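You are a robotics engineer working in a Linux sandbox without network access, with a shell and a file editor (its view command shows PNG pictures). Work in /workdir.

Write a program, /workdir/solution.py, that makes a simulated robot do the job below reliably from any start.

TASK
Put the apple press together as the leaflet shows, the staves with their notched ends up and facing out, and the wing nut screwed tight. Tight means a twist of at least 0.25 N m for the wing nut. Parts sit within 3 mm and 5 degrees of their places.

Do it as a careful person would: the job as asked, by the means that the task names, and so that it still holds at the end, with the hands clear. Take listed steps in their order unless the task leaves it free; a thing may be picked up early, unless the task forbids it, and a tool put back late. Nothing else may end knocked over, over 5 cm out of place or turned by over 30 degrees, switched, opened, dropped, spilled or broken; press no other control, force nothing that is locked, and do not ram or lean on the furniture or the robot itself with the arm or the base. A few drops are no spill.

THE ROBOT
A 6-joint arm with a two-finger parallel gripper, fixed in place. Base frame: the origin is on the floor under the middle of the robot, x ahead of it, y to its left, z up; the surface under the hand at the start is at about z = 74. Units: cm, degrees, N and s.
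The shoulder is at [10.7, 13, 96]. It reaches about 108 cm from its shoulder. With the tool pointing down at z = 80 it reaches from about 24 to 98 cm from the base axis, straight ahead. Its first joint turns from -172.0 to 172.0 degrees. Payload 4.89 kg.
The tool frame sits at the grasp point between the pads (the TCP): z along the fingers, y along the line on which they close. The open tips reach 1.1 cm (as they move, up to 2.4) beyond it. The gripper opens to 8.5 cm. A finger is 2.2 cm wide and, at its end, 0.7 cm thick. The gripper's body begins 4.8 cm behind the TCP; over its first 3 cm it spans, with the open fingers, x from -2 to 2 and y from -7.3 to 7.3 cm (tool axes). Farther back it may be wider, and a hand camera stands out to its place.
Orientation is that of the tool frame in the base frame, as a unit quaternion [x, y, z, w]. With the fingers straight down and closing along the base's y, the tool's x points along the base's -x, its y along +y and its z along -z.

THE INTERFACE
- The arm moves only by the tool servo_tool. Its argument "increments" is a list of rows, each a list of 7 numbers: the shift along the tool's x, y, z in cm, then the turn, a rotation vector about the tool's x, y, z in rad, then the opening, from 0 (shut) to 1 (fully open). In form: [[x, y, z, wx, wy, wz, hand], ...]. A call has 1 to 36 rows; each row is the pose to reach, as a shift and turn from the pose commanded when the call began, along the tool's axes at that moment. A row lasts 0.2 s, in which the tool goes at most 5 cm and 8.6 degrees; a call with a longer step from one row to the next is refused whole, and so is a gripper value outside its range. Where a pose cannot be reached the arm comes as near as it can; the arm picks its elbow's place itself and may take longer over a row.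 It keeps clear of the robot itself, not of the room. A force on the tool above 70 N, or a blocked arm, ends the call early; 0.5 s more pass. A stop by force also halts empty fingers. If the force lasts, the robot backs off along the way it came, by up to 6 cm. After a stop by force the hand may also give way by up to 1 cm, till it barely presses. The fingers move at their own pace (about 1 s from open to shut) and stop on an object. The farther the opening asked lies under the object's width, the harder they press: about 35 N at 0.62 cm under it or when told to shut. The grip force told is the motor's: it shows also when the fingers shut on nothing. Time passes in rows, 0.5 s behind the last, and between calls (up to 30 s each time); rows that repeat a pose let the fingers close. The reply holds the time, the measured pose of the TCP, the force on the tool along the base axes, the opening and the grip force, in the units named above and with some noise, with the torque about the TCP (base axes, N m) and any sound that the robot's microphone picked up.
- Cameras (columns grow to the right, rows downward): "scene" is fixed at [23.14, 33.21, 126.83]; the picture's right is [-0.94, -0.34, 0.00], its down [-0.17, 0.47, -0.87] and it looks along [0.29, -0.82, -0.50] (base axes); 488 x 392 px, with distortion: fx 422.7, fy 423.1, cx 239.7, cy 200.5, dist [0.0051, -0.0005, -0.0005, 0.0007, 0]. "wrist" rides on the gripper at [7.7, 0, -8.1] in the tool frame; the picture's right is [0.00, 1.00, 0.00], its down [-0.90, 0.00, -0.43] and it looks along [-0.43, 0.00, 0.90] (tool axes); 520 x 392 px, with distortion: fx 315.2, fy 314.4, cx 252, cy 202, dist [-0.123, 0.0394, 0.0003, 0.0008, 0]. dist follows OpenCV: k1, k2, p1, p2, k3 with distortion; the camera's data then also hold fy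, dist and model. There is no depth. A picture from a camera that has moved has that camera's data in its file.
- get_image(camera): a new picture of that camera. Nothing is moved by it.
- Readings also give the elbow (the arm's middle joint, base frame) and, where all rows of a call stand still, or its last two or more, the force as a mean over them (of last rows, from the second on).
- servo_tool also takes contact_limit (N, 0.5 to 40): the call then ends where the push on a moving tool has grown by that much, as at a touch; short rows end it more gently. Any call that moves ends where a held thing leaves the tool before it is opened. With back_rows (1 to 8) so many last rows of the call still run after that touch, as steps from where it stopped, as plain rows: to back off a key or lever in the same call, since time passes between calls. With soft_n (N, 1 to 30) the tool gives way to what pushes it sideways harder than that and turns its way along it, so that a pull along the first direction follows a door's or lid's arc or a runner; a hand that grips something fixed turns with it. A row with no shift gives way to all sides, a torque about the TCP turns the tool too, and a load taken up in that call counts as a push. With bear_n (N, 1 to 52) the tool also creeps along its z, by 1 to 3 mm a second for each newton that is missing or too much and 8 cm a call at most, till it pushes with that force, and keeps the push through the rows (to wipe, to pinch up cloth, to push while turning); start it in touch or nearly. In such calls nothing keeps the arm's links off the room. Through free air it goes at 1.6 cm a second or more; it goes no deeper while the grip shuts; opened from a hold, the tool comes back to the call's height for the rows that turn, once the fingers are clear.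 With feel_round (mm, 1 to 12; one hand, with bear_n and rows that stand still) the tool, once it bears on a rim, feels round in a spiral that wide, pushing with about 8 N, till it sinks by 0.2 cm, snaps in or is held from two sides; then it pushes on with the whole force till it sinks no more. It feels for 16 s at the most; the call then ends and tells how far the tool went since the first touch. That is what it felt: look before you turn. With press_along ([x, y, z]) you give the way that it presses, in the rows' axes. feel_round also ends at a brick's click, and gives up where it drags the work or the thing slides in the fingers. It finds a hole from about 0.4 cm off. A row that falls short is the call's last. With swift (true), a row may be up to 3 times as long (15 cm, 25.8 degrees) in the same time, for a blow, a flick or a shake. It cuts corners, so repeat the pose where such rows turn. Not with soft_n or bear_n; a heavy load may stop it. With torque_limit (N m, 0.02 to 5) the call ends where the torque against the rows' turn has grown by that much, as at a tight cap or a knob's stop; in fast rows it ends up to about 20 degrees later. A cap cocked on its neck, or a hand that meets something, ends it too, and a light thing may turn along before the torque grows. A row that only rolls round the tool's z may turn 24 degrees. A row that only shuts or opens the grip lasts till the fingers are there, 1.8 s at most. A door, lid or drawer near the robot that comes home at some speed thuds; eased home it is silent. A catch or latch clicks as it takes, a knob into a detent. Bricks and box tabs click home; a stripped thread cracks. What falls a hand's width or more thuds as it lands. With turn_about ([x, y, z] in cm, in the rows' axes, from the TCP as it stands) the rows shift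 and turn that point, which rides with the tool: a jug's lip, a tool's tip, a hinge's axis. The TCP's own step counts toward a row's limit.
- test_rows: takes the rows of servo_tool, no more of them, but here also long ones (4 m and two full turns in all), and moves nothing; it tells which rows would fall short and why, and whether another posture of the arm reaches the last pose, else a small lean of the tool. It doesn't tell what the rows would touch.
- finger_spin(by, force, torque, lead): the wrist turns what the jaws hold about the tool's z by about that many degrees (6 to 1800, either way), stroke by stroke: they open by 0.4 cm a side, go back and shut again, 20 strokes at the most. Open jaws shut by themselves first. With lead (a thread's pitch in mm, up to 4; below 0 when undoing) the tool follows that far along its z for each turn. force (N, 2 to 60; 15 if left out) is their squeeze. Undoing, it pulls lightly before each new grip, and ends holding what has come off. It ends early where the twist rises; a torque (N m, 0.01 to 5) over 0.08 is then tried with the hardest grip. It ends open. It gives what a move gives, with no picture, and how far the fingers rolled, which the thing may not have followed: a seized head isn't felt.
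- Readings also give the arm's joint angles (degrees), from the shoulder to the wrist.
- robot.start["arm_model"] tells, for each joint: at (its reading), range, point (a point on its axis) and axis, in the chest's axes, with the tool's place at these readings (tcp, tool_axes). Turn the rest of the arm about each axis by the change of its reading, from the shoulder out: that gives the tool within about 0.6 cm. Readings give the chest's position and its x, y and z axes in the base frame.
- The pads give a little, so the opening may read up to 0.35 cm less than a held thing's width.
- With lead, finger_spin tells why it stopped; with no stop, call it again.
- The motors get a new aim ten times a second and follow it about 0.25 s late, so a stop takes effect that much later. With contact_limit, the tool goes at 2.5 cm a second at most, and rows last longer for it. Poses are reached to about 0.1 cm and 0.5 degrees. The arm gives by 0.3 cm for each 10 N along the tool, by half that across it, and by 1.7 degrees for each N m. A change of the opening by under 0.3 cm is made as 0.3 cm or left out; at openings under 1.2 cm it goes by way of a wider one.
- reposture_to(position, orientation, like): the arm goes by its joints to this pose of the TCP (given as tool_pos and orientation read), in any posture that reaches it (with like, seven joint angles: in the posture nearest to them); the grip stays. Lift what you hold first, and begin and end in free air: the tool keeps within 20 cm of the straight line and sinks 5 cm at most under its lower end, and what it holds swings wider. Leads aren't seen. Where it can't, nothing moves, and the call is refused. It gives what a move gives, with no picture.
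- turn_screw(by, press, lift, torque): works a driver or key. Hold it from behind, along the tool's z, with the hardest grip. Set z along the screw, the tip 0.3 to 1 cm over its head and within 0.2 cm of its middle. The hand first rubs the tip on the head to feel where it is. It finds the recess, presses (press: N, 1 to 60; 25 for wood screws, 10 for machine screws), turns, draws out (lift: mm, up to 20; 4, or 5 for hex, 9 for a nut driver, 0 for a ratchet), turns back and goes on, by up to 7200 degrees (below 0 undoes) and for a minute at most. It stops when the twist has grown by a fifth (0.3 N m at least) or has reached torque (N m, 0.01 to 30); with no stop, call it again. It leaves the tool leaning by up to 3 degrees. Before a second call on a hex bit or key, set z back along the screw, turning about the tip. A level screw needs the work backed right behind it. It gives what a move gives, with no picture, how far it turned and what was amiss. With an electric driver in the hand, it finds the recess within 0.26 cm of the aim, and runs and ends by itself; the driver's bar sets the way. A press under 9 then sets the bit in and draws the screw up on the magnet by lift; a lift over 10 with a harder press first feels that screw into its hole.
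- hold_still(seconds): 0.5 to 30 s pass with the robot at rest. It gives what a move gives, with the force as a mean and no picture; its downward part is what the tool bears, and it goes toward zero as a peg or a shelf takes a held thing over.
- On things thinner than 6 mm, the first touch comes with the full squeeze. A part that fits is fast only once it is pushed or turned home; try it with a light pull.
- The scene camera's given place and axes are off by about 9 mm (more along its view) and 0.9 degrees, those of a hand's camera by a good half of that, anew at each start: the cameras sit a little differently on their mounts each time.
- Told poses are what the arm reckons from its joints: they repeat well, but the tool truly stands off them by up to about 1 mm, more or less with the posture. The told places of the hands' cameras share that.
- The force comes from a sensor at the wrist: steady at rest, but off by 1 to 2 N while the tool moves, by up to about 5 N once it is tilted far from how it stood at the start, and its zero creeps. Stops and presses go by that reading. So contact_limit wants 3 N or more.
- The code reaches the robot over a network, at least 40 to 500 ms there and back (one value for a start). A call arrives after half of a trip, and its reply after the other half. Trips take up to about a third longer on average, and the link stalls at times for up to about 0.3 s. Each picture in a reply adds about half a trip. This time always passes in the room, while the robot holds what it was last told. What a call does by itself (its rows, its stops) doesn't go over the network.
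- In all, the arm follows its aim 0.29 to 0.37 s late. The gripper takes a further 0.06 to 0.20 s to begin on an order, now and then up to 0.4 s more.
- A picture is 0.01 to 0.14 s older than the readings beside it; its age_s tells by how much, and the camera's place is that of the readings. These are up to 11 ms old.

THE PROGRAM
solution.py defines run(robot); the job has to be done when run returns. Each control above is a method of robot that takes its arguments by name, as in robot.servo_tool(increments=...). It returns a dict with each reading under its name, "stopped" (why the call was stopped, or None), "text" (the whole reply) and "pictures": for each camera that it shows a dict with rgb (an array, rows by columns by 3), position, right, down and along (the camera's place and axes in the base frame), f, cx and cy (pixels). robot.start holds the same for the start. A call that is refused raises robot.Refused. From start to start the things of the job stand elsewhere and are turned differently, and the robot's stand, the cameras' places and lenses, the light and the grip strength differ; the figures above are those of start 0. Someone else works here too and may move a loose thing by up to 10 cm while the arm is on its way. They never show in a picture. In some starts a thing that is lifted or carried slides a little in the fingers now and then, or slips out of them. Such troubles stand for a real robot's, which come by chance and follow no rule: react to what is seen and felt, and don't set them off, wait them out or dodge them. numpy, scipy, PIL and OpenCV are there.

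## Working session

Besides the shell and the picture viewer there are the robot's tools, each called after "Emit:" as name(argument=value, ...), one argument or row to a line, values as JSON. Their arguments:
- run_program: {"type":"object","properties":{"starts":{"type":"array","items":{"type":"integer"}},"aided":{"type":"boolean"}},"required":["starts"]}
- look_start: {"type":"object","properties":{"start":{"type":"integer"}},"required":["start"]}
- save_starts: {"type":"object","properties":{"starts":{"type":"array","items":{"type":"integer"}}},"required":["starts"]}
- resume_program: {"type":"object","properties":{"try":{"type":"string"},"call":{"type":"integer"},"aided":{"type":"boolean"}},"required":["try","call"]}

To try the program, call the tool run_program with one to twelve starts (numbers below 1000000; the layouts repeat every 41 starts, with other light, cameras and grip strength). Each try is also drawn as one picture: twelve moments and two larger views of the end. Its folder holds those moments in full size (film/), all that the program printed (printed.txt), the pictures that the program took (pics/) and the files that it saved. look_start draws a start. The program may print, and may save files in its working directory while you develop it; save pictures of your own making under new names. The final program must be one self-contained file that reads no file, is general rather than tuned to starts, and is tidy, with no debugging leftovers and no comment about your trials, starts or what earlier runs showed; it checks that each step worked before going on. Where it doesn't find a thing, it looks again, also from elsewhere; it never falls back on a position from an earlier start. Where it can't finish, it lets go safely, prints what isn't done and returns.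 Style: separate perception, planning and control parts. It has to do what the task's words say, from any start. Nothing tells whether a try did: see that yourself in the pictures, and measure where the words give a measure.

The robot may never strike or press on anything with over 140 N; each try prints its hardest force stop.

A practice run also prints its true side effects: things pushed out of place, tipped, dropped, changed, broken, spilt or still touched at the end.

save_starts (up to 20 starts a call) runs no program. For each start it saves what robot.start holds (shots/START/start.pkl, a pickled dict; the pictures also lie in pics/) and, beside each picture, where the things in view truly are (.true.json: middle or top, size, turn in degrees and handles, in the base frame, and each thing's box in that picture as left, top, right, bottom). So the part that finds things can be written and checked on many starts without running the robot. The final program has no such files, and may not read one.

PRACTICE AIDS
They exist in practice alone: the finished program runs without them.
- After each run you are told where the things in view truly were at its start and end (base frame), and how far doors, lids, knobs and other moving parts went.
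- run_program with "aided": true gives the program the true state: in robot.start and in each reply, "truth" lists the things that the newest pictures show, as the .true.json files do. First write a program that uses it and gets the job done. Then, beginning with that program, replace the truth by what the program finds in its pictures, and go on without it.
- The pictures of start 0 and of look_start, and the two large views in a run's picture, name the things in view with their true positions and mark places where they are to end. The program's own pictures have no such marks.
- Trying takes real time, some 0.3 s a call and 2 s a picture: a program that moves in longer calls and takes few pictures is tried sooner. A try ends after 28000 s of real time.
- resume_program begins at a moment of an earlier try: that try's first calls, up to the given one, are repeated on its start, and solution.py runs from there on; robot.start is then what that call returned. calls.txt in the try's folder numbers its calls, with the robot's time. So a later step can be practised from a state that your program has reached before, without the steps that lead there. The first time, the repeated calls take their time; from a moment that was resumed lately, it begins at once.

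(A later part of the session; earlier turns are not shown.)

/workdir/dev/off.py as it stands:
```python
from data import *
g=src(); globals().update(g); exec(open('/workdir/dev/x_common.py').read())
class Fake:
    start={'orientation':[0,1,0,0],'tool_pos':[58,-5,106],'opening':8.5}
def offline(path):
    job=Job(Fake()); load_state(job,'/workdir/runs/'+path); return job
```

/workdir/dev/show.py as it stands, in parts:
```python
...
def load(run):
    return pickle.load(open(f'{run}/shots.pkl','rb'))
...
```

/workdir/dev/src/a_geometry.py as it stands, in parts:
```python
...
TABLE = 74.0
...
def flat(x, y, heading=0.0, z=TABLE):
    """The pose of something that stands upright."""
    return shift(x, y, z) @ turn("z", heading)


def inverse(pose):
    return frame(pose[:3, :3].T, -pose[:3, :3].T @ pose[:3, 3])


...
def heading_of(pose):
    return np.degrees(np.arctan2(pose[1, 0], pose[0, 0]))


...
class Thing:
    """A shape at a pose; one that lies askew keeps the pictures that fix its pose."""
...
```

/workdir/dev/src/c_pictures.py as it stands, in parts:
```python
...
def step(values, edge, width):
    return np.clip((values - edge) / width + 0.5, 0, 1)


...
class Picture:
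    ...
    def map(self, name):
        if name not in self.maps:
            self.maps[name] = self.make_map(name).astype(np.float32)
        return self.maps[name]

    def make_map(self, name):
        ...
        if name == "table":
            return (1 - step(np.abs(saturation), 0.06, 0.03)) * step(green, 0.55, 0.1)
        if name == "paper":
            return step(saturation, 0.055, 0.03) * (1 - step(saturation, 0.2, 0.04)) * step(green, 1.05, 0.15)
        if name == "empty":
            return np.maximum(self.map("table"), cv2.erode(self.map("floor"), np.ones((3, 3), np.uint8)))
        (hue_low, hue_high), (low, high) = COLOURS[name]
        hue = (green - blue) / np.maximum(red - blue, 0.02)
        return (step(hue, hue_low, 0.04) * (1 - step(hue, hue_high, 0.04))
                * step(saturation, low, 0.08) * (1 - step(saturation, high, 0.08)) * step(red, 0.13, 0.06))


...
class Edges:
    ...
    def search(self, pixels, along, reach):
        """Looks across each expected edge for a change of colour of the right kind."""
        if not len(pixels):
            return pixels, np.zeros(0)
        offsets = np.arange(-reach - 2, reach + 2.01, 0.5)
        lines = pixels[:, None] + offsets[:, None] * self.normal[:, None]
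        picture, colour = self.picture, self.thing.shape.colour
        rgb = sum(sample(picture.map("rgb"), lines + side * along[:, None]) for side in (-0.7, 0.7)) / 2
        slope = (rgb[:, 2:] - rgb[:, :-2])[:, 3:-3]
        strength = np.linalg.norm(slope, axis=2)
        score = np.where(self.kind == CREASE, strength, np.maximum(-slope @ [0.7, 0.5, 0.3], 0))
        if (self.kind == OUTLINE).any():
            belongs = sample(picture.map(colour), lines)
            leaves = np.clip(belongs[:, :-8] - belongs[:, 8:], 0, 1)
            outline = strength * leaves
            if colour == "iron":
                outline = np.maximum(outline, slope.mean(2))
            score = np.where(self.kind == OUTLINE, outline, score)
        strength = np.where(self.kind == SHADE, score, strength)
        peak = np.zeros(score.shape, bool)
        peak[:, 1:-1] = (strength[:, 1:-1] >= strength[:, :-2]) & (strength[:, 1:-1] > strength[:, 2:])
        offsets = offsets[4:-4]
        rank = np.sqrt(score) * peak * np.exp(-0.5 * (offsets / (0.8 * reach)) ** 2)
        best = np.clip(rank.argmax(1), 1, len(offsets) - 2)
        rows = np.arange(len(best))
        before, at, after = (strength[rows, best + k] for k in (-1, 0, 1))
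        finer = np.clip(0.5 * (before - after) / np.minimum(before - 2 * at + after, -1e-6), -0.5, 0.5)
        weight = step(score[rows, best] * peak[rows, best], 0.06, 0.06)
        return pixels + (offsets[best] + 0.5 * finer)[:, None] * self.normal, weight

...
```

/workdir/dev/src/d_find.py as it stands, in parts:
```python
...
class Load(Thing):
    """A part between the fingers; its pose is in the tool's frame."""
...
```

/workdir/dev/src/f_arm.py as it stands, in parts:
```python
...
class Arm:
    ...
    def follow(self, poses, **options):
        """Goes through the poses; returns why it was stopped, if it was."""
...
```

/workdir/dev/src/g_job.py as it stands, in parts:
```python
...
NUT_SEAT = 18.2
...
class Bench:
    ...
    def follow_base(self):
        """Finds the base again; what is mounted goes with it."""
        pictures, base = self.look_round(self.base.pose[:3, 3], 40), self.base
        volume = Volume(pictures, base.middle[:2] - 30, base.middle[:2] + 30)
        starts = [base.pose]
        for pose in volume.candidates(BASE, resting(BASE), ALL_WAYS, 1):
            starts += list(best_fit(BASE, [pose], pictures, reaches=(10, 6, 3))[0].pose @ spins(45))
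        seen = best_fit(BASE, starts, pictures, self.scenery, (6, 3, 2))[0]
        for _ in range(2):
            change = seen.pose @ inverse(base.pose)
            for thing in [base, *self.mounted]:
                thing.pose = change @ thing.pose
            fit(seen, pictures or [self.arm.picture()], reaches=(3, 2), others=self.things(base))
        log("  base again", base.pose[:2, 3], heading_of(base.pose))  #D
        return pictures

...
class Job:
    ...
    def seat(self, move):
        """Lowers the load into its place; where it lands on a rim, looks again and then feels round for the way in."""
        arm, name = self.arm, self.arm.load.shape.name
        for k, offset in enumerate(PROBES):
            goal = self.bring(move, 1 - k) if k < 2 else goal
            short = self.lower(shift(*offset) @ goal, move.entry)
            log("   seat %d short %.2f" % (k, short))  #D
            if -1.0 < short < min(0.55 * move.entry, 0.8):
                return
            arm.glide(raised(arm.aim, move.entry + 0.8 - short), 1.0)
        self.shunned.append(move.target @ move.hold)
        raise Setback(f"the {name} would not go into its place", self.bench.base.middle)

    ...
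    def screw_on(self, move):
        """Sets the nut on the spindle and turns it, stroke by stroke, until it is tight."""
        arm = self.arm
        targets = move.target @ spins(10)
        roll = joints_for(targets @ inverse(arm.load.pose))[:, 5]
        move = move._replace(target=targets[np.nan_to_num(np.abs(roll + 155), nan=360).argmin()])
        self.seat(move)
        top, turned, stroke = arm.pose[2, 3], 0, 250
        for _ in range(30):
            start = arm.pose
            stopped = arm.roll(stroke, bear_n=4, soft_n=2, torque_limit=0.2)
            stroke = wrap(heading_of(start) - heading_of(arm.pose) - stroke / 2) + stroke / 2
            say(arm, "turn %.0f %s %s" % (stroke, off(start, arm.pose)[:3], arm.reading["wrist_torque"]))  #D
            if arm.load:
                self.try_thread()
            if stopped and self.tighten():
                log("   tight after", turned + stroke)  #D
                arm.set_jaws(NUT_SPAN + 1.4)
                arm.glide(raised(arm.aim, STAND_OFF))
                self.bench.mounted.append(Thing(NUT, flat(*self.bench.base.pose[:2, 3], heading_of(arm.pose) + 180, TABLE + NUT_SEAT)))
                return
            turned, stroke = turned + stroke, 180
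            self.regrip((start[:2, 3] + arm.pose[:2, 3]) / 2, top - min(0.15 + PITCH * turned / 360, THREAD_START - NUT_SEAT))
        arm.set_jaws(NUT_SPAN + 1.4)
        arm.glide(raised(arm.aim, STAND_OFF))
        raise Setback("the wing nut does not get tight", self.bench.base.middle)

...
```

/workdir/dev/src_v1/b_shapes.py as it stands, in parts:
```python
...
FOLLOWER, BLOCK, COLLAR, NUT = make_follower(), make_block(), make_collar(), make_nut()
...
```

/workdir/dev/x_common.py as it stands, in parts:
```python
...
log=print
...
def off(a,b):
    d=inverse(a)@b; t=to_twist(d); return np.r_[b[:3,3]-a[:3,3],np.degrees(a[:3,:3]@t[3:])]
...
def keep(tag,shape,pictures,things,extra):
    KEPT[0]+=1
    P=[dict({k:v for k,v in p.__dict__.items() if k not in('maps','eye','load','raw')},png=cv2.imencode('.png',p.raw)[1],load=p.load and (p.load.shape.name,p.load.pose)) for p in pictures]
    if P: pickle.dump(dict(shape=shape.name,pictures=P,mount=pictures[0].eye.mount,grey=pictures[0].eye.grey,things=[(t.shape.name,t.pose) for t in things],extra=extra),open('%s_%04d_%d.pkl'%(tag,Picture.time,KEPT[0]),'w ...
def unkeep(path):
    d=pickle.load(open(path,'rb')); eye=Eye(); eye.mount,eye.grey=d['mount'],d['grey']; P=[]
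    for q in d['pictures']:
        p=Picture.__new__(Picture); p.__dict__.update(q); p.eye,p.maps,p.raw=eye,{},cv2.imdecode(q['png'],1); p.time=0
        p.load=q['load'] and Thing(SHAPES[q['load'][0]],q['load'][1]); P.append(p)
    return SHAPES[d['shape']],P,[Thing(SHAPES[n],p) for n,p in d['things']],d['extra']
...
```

```bash
cd /workdir/dev; cat > rep.py <<'E'
"""compact report of runs: rep.py NNN [start]"""
import sys,glob,re
for d in sorted(glob.glob('/workdir/runs/%s_start%s'%(sys.argv[1],sys.argv[2] if len(sys.argv)>2 else '*')),key=lambda d:int(d.split('start')[1])):
    print('==',d.split('/')[-1]); line=''
    for l in open(d+'/printed.txt'):
        l=l.strip(); m=re.match(r'(\w[\w ]*) \[.*cost ([\d.inf]+) (\w+) lean (\d+)',l)
        if m: print(line); line='%-8s%s%s/%s'%(m[1][:8],'' if m[3]=='True' else 'H',m[2],m[4])
        elif l.startswith('confirm'): line+=' c'+l.split()[1][1:]
        elif l.startswith('held'):
            v=[float(x) for x in re.findall(r'-?\d+\.?\d*',l)]
            line+=' h(%s)'%' '.join(l.split()[1:4]).replace('0.','.')+(' SLID%s'%v[3:] if max(map(abs,v[3:]))>.01 else '')
        elif re.match(r'base [\d.]+ \[',l): v=[float(x) for x in re.findall(r'-?\d+\.?\d*',l)]; line+=' b%s/%.0f'%(l.split()[1][1:],100*(v[1]**2+v[2]**2)**.5)
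        elif l.startswith('down'): line+='!' if 'STOP' in l else ''
        elif l.startswith('seat'): line+=' seat%s:%s'%(l.split()[1],l.split()[3])
        elif l.startswith('support'): w=l.split(); line+=' s%s'%w[-3][1:] if w[1]!='base' else ''
        elif l.startswith(('Setback','hunt','base again','Not','The','Trace','tight','SABO')) or 'Error' in l: line+='\n   >> '+l[:150]+'\n   '
    print(line)
E
python3 rep.py 023 | grep -v '^ *$'; grep -h "pull" ../runs/023*/printed.txt
```

```text
== 023_start1
strainer2.0/38 c.99 c.97 h(.97 .09 .82) b.80/0! seat0:-0.02 s.93
stave   0.5/40 c.91 c.81 h(.74 .44 .56) b.85/4 b.66/3!! seat0:0.01 s.81
stave   0.5/40 c.89 c.84 h(.93 .60 .78) b.84/4 b.70/5!! seat0:0.02 s.83
stave   0.5/40 c.92 c.78 h(.84 .53 .71) b.77/3 b.62/3! seat0:0.03 s.79
stave   1.3/32 c.75 c.78 h(.74 .59 .62) b.76/6 b.83/2!! seat0:0.01 s.49
stave   1.7/24 c.76 c.75 h(.75 .54 .65) b.85/5 b.72/4!! seat0:-0.03 s.91
stave   1.7/24 c.92 c.90 h(.53 .47 .39) b.77/3 b.72/3! seat0:-0.00 s.68
stave   1.7/24 c.78 c.69 h(.71 .57 .56) b.71/2 b.71/3! seat0:0.01 s.62
stave   1.8/24 c.90 c.88 h(.70 .62 .60) b.75/6 b.86/6! seat0:0.07 s.57
hoop    1.8/12 c.82 c.83 h(.90 .70 .75) b.69/11! seat0:-0.01 s.77
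follower1.2/28 c.92 c.78 h(.87 .61 .70) b.50/1! seat0:0.06 s.91
block   0.7/12 c.93 c.81 h(.51 .24 .46) b.56/4! seat0:-0.00 s.61
collar  2.6/0 c.89 c.68 h(.54 .45 .38) b.84/1! seat0:0.02 s.73
wing nutH4.3/38 c.90 c.85 h(.44 .61 .51) SLID[0.0, 0.0, -0.12, 0.0, 0.0, 0.0]!
wing nut0.0/0 c.96 c.90 h(.88 .80 .76) b.76/2! seat0:-0.14
   >> tight after 2172.9603938633254
    s.89 s.98 s.72 s.23 s.20
   >> The press is put together and its wing nut is tight.
== 023_start2
strainer2.0/38 c.95 c.95 h(.93 .08 .78) b.62/8! seat0:0.03 s.88
stave   0.5/40 c.91 c.89 h(.79 .51 .68) b.61/6 b.53/6!! seat0:0.00 s.64
stave   0.5/40 c.85 c.71 h(.66 .39 .55) b.53/9 b.45/9!!!! seat0:0.01 s.75
stave   0.5/40 c.86 c.84 h(.69 .44 .55) b.56/9 b.51/7!!!! seat0:1.57 h(.73 .37 .74) SLID[-0.05, 0.11, -0.01, 0.3, 0.32, -0.09] b.58/8 b.54/10!!!! seat1:1.54!!!! seat2:1.74!! seat3:-0.04 s.55
stave   0.5/40 c.85 c.79 h(.82 .73 .70) b.67/3 b.61/6! seat0:-0.01 s.84
stave   1.8/24 c.82 c.73 h(.60 .51 .49) b.71/5 b.67/4! seat0:-0.01 s.51
stave   2.1/24 c.67 c.61 h(.56 .39 .39) b.56/5 b.60/8!! seat0:0.02 s.54
stave   1.7/24 c.91 c.89 h(.46 .45 .36) b.65/12 b.65/9!!!! seat0:1.58 h(.47 .51 .51) SLID[-0.02, -0.08, -0.13, -0.02, 0.13, -0.02] b.62/6 b.68/6!!! seat1:-0.09 s.48
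stave   3.1/24 c.84 c.75 h(.70 .63 .56) b.68/3 b.69/6!! seat0:-0.04 s.65
hoop    1.9/12 c.68 c.76 h(.81 .56 .69) b.58/6! seat0:0.02 s.64
follower1.3/28 c.91 c.80 h(.91 .85 .76) b.56/1! seat0:0.04 s.95
block   0.6/0 c.88 c.84 h(.73 .66 .59) b.70/7! seat0:-0.03 s.67
collar  2.6/0 c.41
   >> Setback: the collar is not where it was
   >> hunt collar 0.90 [65.45 41.27 74.5 ] lean 3
collar  2.6/0 c.81 c.72 h(.29 .23 .15) b.69/2! seat0:0.01 s.67
wing nutH21.6/30 c.96 c.93 h(.92 .31 .77)!
   >> hunt wing nut 0.98 [58.04 -3.06 75.12] lean 91
wing nutH3.0/45 c.82 c.81 h(.78 .68 .66)!
wing nut0.0/0 c.95 c.93 h(.87 .80 .72) b.75/0! seat0:-0.18
   >> tight after 2170.4717520371455
    s.74 s.97 s.57 s.30 s.17
   >> The wing nut is not seen in its place.
   >> The press is put together and its wing nut is tight.
== 023_start3
strainer2.0/38 c.00 c.00 h(.88 .11 .82) b.82/4! seat0:-0.02 s.95
stave   0.5/40 c.85 c.75 h(.64 .37 .52) b.93/1 b.61/4!! seat0:0.03 s.71
stave   0.5/40 c.93 c.85 h(.94 .57 .79) b.82/3 b.68/2!! seat0:-0.02 s.82
stave   0.5/40 c.58 c.63 h(.66 .38 .61) b.93/4 b.60/4! seat0:-0.02 s.75
stave   0.5/40 c.79 c.65 h(.86 .58 .72) b.89/1 b.68/4! seat0:0.00 s.83
stave   1.7/24 c.92 c.93 h(.54 .40 .39) b.81/4 b.70/2! seat0:0.03 s.26
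stave   1.7/24 c.93 c.92 h(.71 .47 .55) b.82/6 b.85/4! seat0:-0.01 s.67
stave   2.5/24 c.92 c.91 h(.71 .53 .57) b.83/6 b.75/3! seat0:0.02 s.65
stave   3.5/24 c.81 c.72
   >> Setback: the stave slipped out of the fingers
    s.91 s.00
   >> hunt stave 0.95 [30.34 -3.96 79.52] lean 0
stave   3.5/24 c.74 c.71
   >> Setback: the stave slipped out of the fingers
    s.90 s.00
   >> hunt stave 0.95 [30.15 -3.91 79.46] lean 0
stave   3.5/24 c.73 c.72 h(.60 .46 .45) b.76/15 b.75/8!! seat0:0.02 s.54
hoop    1.8/12 c.74 c.80 h(.92 .63 .78) b.66/11! seat0:-0.02 s.80
follower1.2/28 c.93 c.89 h(.89 .60 .74) b.53/4! seat0:0.00 s.94
block   0.8/12 c.96 c.90 h(.41 .74 .65) SLID[0.0, -0.0, -0.46, 0.0, 0.0, 0.0] b.73/4! seat0:-0.01 s.92
collar  2.6/0 c.89 c.85 h(.50 .42 .36) b.84/2! seat0:-0.01 s.79
wing nutH3.1/38 c.93 c.87 h(.80 .84 .74) SLID[0.0, 0.0, -0.15, 0.0, 0.0, 0.0]!
wing nut0.0/0 c.93 c.94 h(.61 .85 .79) SLID[0.0, 0.0, -0.26, 0.0, 0.0, 0.0] b.88/3! seat0:-0.08
   >> tight after 2176.577380303843
    s.85 s.89 s.70 s.23 s.15
   >> The wing nut is not seen in its place.
   >> The press is put together and its wing nut is tight.
== 023_start4
strainer2.0/38 c.00 c.97 h(.94 .07 .79) b.71/9! seat0:0.03 s.93
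stave   0.5/40 c.89 c.85 h(.58 .35 .46) b.76/11 b.55/6!!! seat0:0.01 s.77
stave   0.5/40 c.89 c.88 h(.84 .45 .69) b.64/15 b.55/6!! seat0:-0.04 s.72
stave   0.5/40 c.86 c.82 h(.89 .88 .79) b.78/7 b.69/4!! seat0:0.15 s.82
stave   1.3/32 c.87 c.79 h(.49 .41 .35) b.75/6 b.59/11! seat0:0.04 s.53
stave   1.3/32 c.87 c.76 h(.70 .44 .55) b.62/9 b.65/11! seat0:-0.02 s.59
stave   1.7/24 c.70 c.61 h(.65 .36 .51) b.68/5 b.72/5!!!! seat0:-0.08 s.66
stave   1.7/24 c.92 c.86 h(.71 .54 .56) b.79/8 b.73/7! seat0:0.02 s.67
stave   1.7/24 c.75 c.78 h(.62 .53 .50) b.72/11 b.79/8!!! seat0:0.02 s.65
hoop    1.7/12 c.92 c.83 h(.62 .47 .51) b.84/3! seat0:0.07 s.77
follower1.4/36 c.94 c.82 h(.87 .36 .74) b.00/0! seat0:0.05 s.89
block   0.6/0 c.97 c.95 h(.65 .37 .51) b.75/4! seat0:0.03 s.57
collar  2.6/0 c.73 c.69 h(.25 .22 .12) b.82/1! seat0:0.00 s.72
wing nutH4.4/30 c.88 c.69 h(.77 .71 .62)!
wing nut0.0/0 c.93 c.97 h(.86 .81 .71) b.79/4! seat0:-0.15
   >> tight after 2172.3856279052407
    s.82 s.94 s.54 s.19
   >> The collar is not seen in its place.
    s.14
   >> The wing nut is not seen in its place.
   >> The press is put together and its wing nut is tight.
   pull [ 0.    0.    0.    0.   -0.    0.15] t 581.7 STOP [-0.2, -0.7, -0.9] 5.58 
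   pull [ 0.    0.    0.01 -0.   -0.   -0.16] t 756.4 STOP [-1.3, 0.9, -0.3] 5.56 
   pull [ 0.    0.    0.   -0.   -0.   -0.23] t 710.0 STOP [1.3, -0.1, 0.4] 5.54 
   pull [0.   0.   0.   0.04 0.11 0.11] t 603.5 STOP [-1.4, -0.2, -1.2] 5.56 
```

View /workdir/runs/023_start3/film.png

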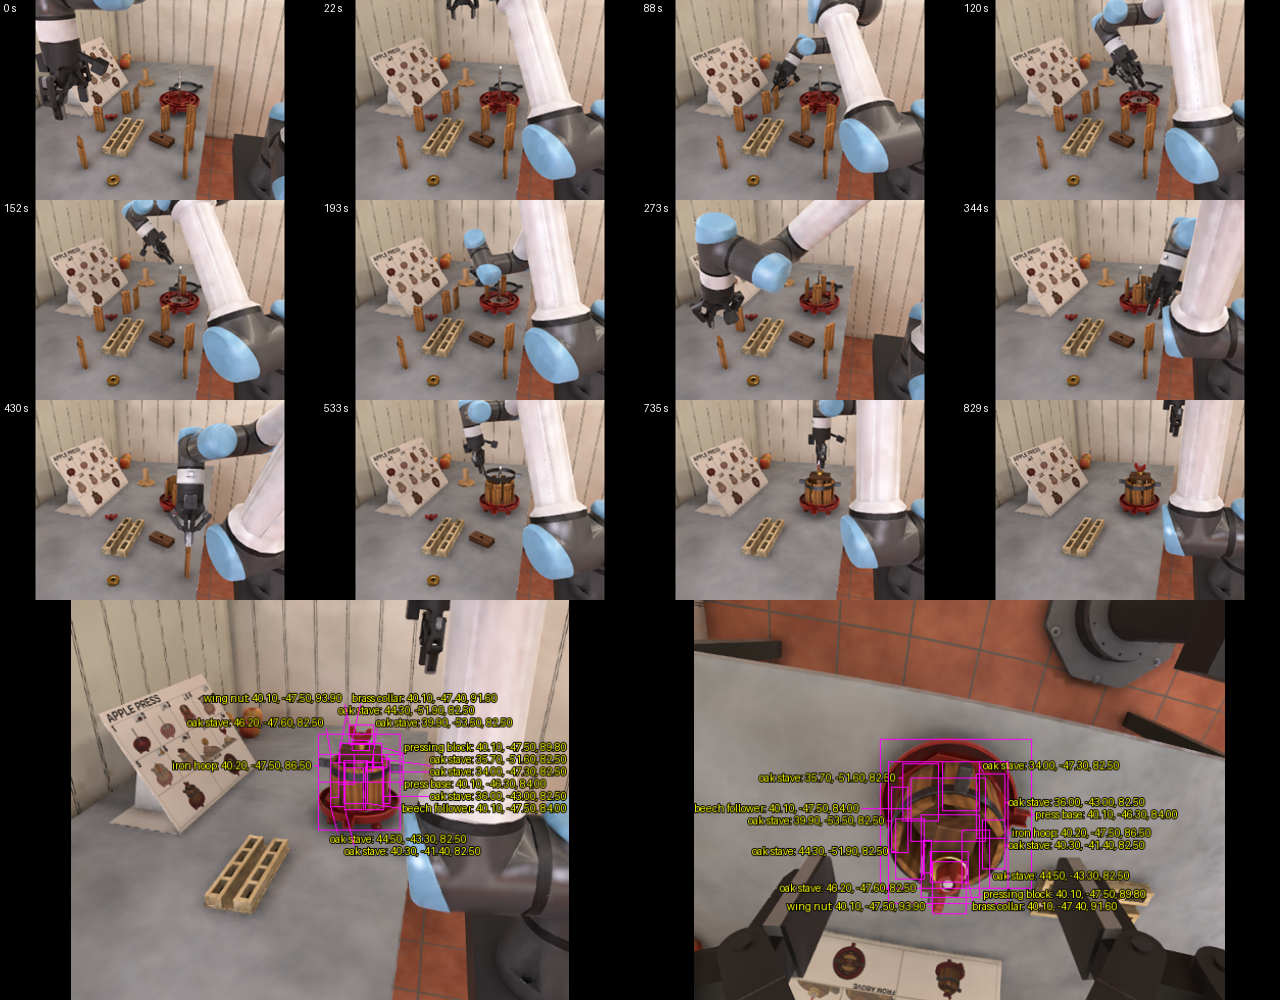

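```bash
cd /workdir/runs; grep -n -B4 -A2 "slipped" 023_start3/printed.txt | cut -c1-170; grep -A12 -E "^stave" 023_start2/printed.txt | grep -E "base|down|seat" | sed -n 5,36p | cut -c1-100; python3 -c "
import cv2,numpy as np,glob
b=sorted(glob.glob('023_start2/*_base.jpg')); h=sorted(glob.glob('023_start4/*_held.jpg')); l=glob.glob('023_start2/*_lost.jpg')
ims=[cv2.resize(cv2.imread(f),None,fx=.7,fy=.7,interpolation=cv2.INTER_AREA) for f in [b[5],b[6],h[-3],l[0]]]
cv2.imwrite('../v/a.jpg',np.vstack([np.hstack(ims[:2]),np.hstack(ims[2:])]))
"
```

```text
116-stave [30.82 -4.17 79.5 ] cost 3.5 True lean 24
117-  confirm 0.81 [-0.03  0.07  0.   -0.    0.    0.65]
118-  confirm 0.72 [-0.   -0.03 -0.    0.    0.   -0.29]
119-   shut t 377.2  [1.0, 0.9, -0.2] 0.99 
120:Setback: the stave slipped out of the fingers
121-   at [30.63 -4.63 88.18] t 378.6  [1.1, 0.9, -0.1] 0.33 
122-    support block 0.91 of 252
--
125-stave [30.34 -3.96 79.5 ] cost 3.5 True lean 24
126-  confirm 0.74 [ 0.03  0.05  0.   -0.    0.    0.7 ]
127-  confirm 0.71 [-0.01 -0.    0.   -0.    0.   -0.08]
128-   shut t 428.7  [1.5, 0.3, 0.2] 0.99 
129:Setback: the stave slipped out of the fingers
130-   at [30.2  -4.42 88.04] t 430.1 stopped in row 3: the held thing left the tool; the commanded pose is now the measured one [1.4, 0.5, 0.7] 0.0 
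131-    support block 0.90 of 250
   down [ 0.05  0.12  1.53  0.54 -0.03  0.14] t 143.2 STOP [0.8, 1.0, -1.9] 1.01 
   down [0.03 0.11 0.75 0.54 0.04 0.28] t 144.7  [3.0, 1.3, 0.1] 1.01 
   down [0.01 0.14 0.01 0.64 0.07 0.17] t 146.9 STOP [0.5, 0.8, 0.6] 1.01 
   seat 0 short 0.00
  base 0.53 [-0.02 -0.09  0.02]
    support base 0.93 of 270
  base 0.45 [ 0.05 -0.07  0.09]
    support base 0.81 of 356
   down [-0.01 -0.05  1.64 -0.2  -0.04 -0.5 ] t 179.7 STOP [-0.5, -1.8, 1.4] 1.01 
   down [ 0.01 -0.09  1.61 -0.3  -0.08 -0.4 ] t 181.1 STOP [0.2, -1.5, 1.3] 1.01 
   down [ 0.06 -0.12  1.59 -0.38 -0.16 -0.37] t 182.7 STOP [-0.3, -0.7, 1.7] 1.01 
   down [ 0.03 -0.08  0.78 -0.38 -0.05 -0.07] t 184.2  [-1.0, 0.8, 1.3] 1.01 
  base 0.56 [ 0.04 -0.08  0.21]
    support base 0.93 of 244
  base 0.51 [ 0.02 -0.07  0.2 ]
    support base 0.91 of 367
   down [ 0.04  0.12  1.58  0.23 -0.02  0.23] t 230.3 STOP [-0.3, -0.3, 0.4] 1.01 
   down [ 0.06  0.16  1.55  0.33 -0.06  0.12] t 231.7 STOP [0.0, 0.1, 0.5] 1.01 
   down [ 0.05  0.16  1.55  0.33 -0.06  0.12] t 233.3 STOP [-1.2, 0.3, 1.1] 1.01 
   down [ 0.07  0.1   1.58  0.12 -0.27  0.22] t 234.9 STOP [0.5, -1.1, 1.2] 1.01 
  base 0.67 [-0.02  0.02  0.67]
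    support base 0.96 of 191
  base 0.61 [-0.06  0.02 -0.13]
    support base 0.95 of 270
   down [ 0.03 -0.09  0.77 -0.21 -0.05 -0.06] t 297.8  [1.2, 2.5, 0.4] 1.01 
   down [ 0.06 -0.07 -0.   -0.32 -0.01  0.05] t 299.7 STOP [0.7, 0.9, 0.0] 1.01 
   seat 0 short -0.01
  base 0.71 [-0.01 -0.05  0.02]
    support base 0.95 of 301
  base 0.67 [-0.04 -0.01 -0.02]
    support base 0.93 of 436
   down [ 0.03  0.04  0.83 -0.   -0.13  0.12] t 329.1  [0.8, 0.4, -0.5] 1.01 
```

View /workdir/v/a.jpg

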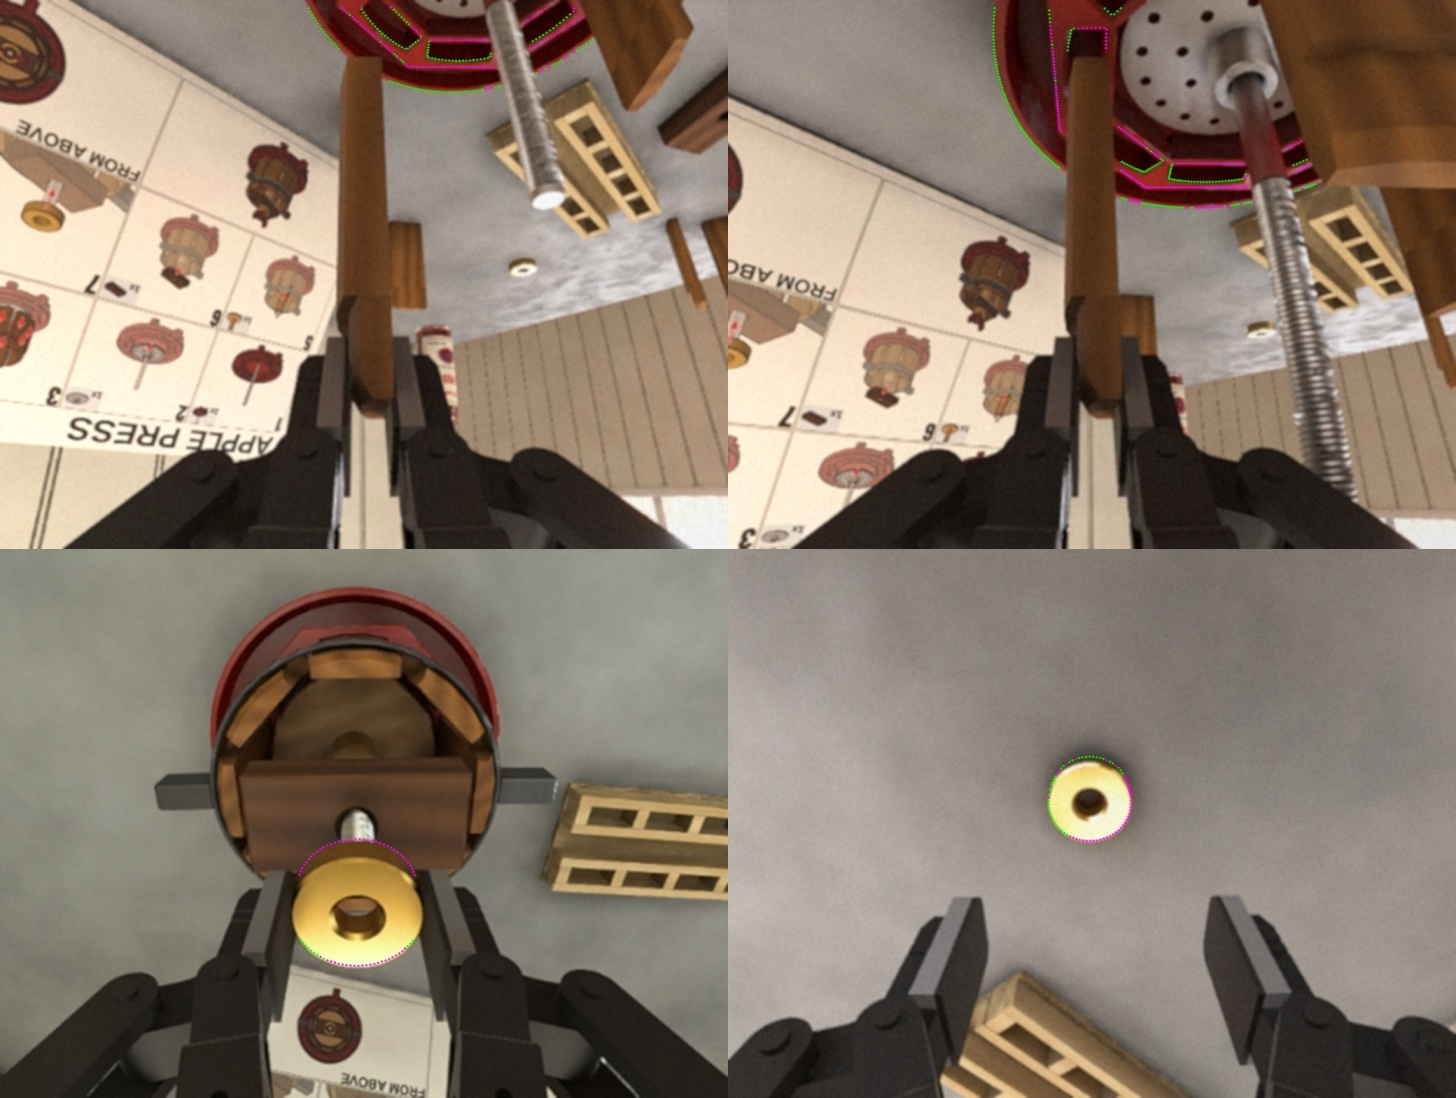

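```bash
cd /workdir/dev
python3 - <<'E'
p='src/c_pictures.py'; s=open(p).read()
s=s.replace('''        return (step(hue, hue_low, 0.04) * (1 - step(hue, hue_high, 0.04))
                * step(saturation, low, 0.08) * (1 - step(saturation, high, 0.08)) * step(red, 0.13, 0.06))
''','''        glare = step(self.raw[..., :2].min(2), 238.0, 12) * (name == "brass")
        return np.maximum(glare, step(hue, hue_low, 0.04) * (1 - step(hue, hue_high, 0.04))
                          * step(saturation, low, 0.08) * (1 - step(saturation, high, 0.08)) * step(red, 0.13, 0.06))
''')
s=s.replace('''                outline = np.maximum(outline, slope.mean(2))
''','''                outline = np.maximum(outline, slope.mean(2))
            if colour == "brass" and self.held:
                outline = strength
''')
open(p,'w').write(s)
p='src/g_job.py'; s=open(p).read()
s=s.replace('''Thing(NUT, flat(*self.bench.base.pose[:2, 3], heading_of(arm.pose) + 180, TABLE + NUT_SEAT))''','''Thing(NUT, flat(*self.bench.base.pose[:2, 3], heading_of(arm.pose) + 90, TABLE + NUT_SEAT))''')
s=s.replace('''            log("   seat %d short %.2f" % (k, short))  #D
''','''            log("   seat %d short %.2f" % (k, short), "err", (inverse(flat(0, 0, heading_of(goal), 0))[:3, :3] @ off(goal @ arm.load.pose, arm.pose @ arm.load.pose)[:3])[:2])  #D
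''')
open(p,'w').write(s)
E
cat > t17.py <<'E'
# replay of held checks: t17.py 'glob' [shape]
from off import *
import os; os.chdir('/workdir/v')
for f in sorted(glob.glob('/workdir/runs/'+sys.argv[1]+'/held_*.pkl')):
    shape,P,things,pose=unkeep(f)
    if len(sys.argv)>2 and shape.name!=sys.argv[2]: continue
    print(f.split('runs/')[1],shape.name,end=''); L=Load(shape,pose,1); P[0].load=L; L.follow(P[0],things)
E
python3 t17.py '023*' collar; python3 build.py x_common.py
```

```text
023_start1/held_0510_13.pkl collarTraceback (most recent call last):
  File "/workdir/dev/t17.py", line 7, in <module>
    print(f.split('runs/')[1],shape.name,end=''); L=Load(shape,pose,1); P[0].load=L; L.follow(P[0],things)
                                                                                     ~~~~~~~~^^^^^^^^^^^^^
  File "/workdir/dev/src/d_find.py", line 245, in follow
    log("  held %.2f %.2f %.2f" % (options[0][0], max(o[0] for o in options[1:9]), max(o[0] for o in options[9:])), loc(self.pose, pose))  #D
    ^^^
NameError: name 'log' is not defined
```

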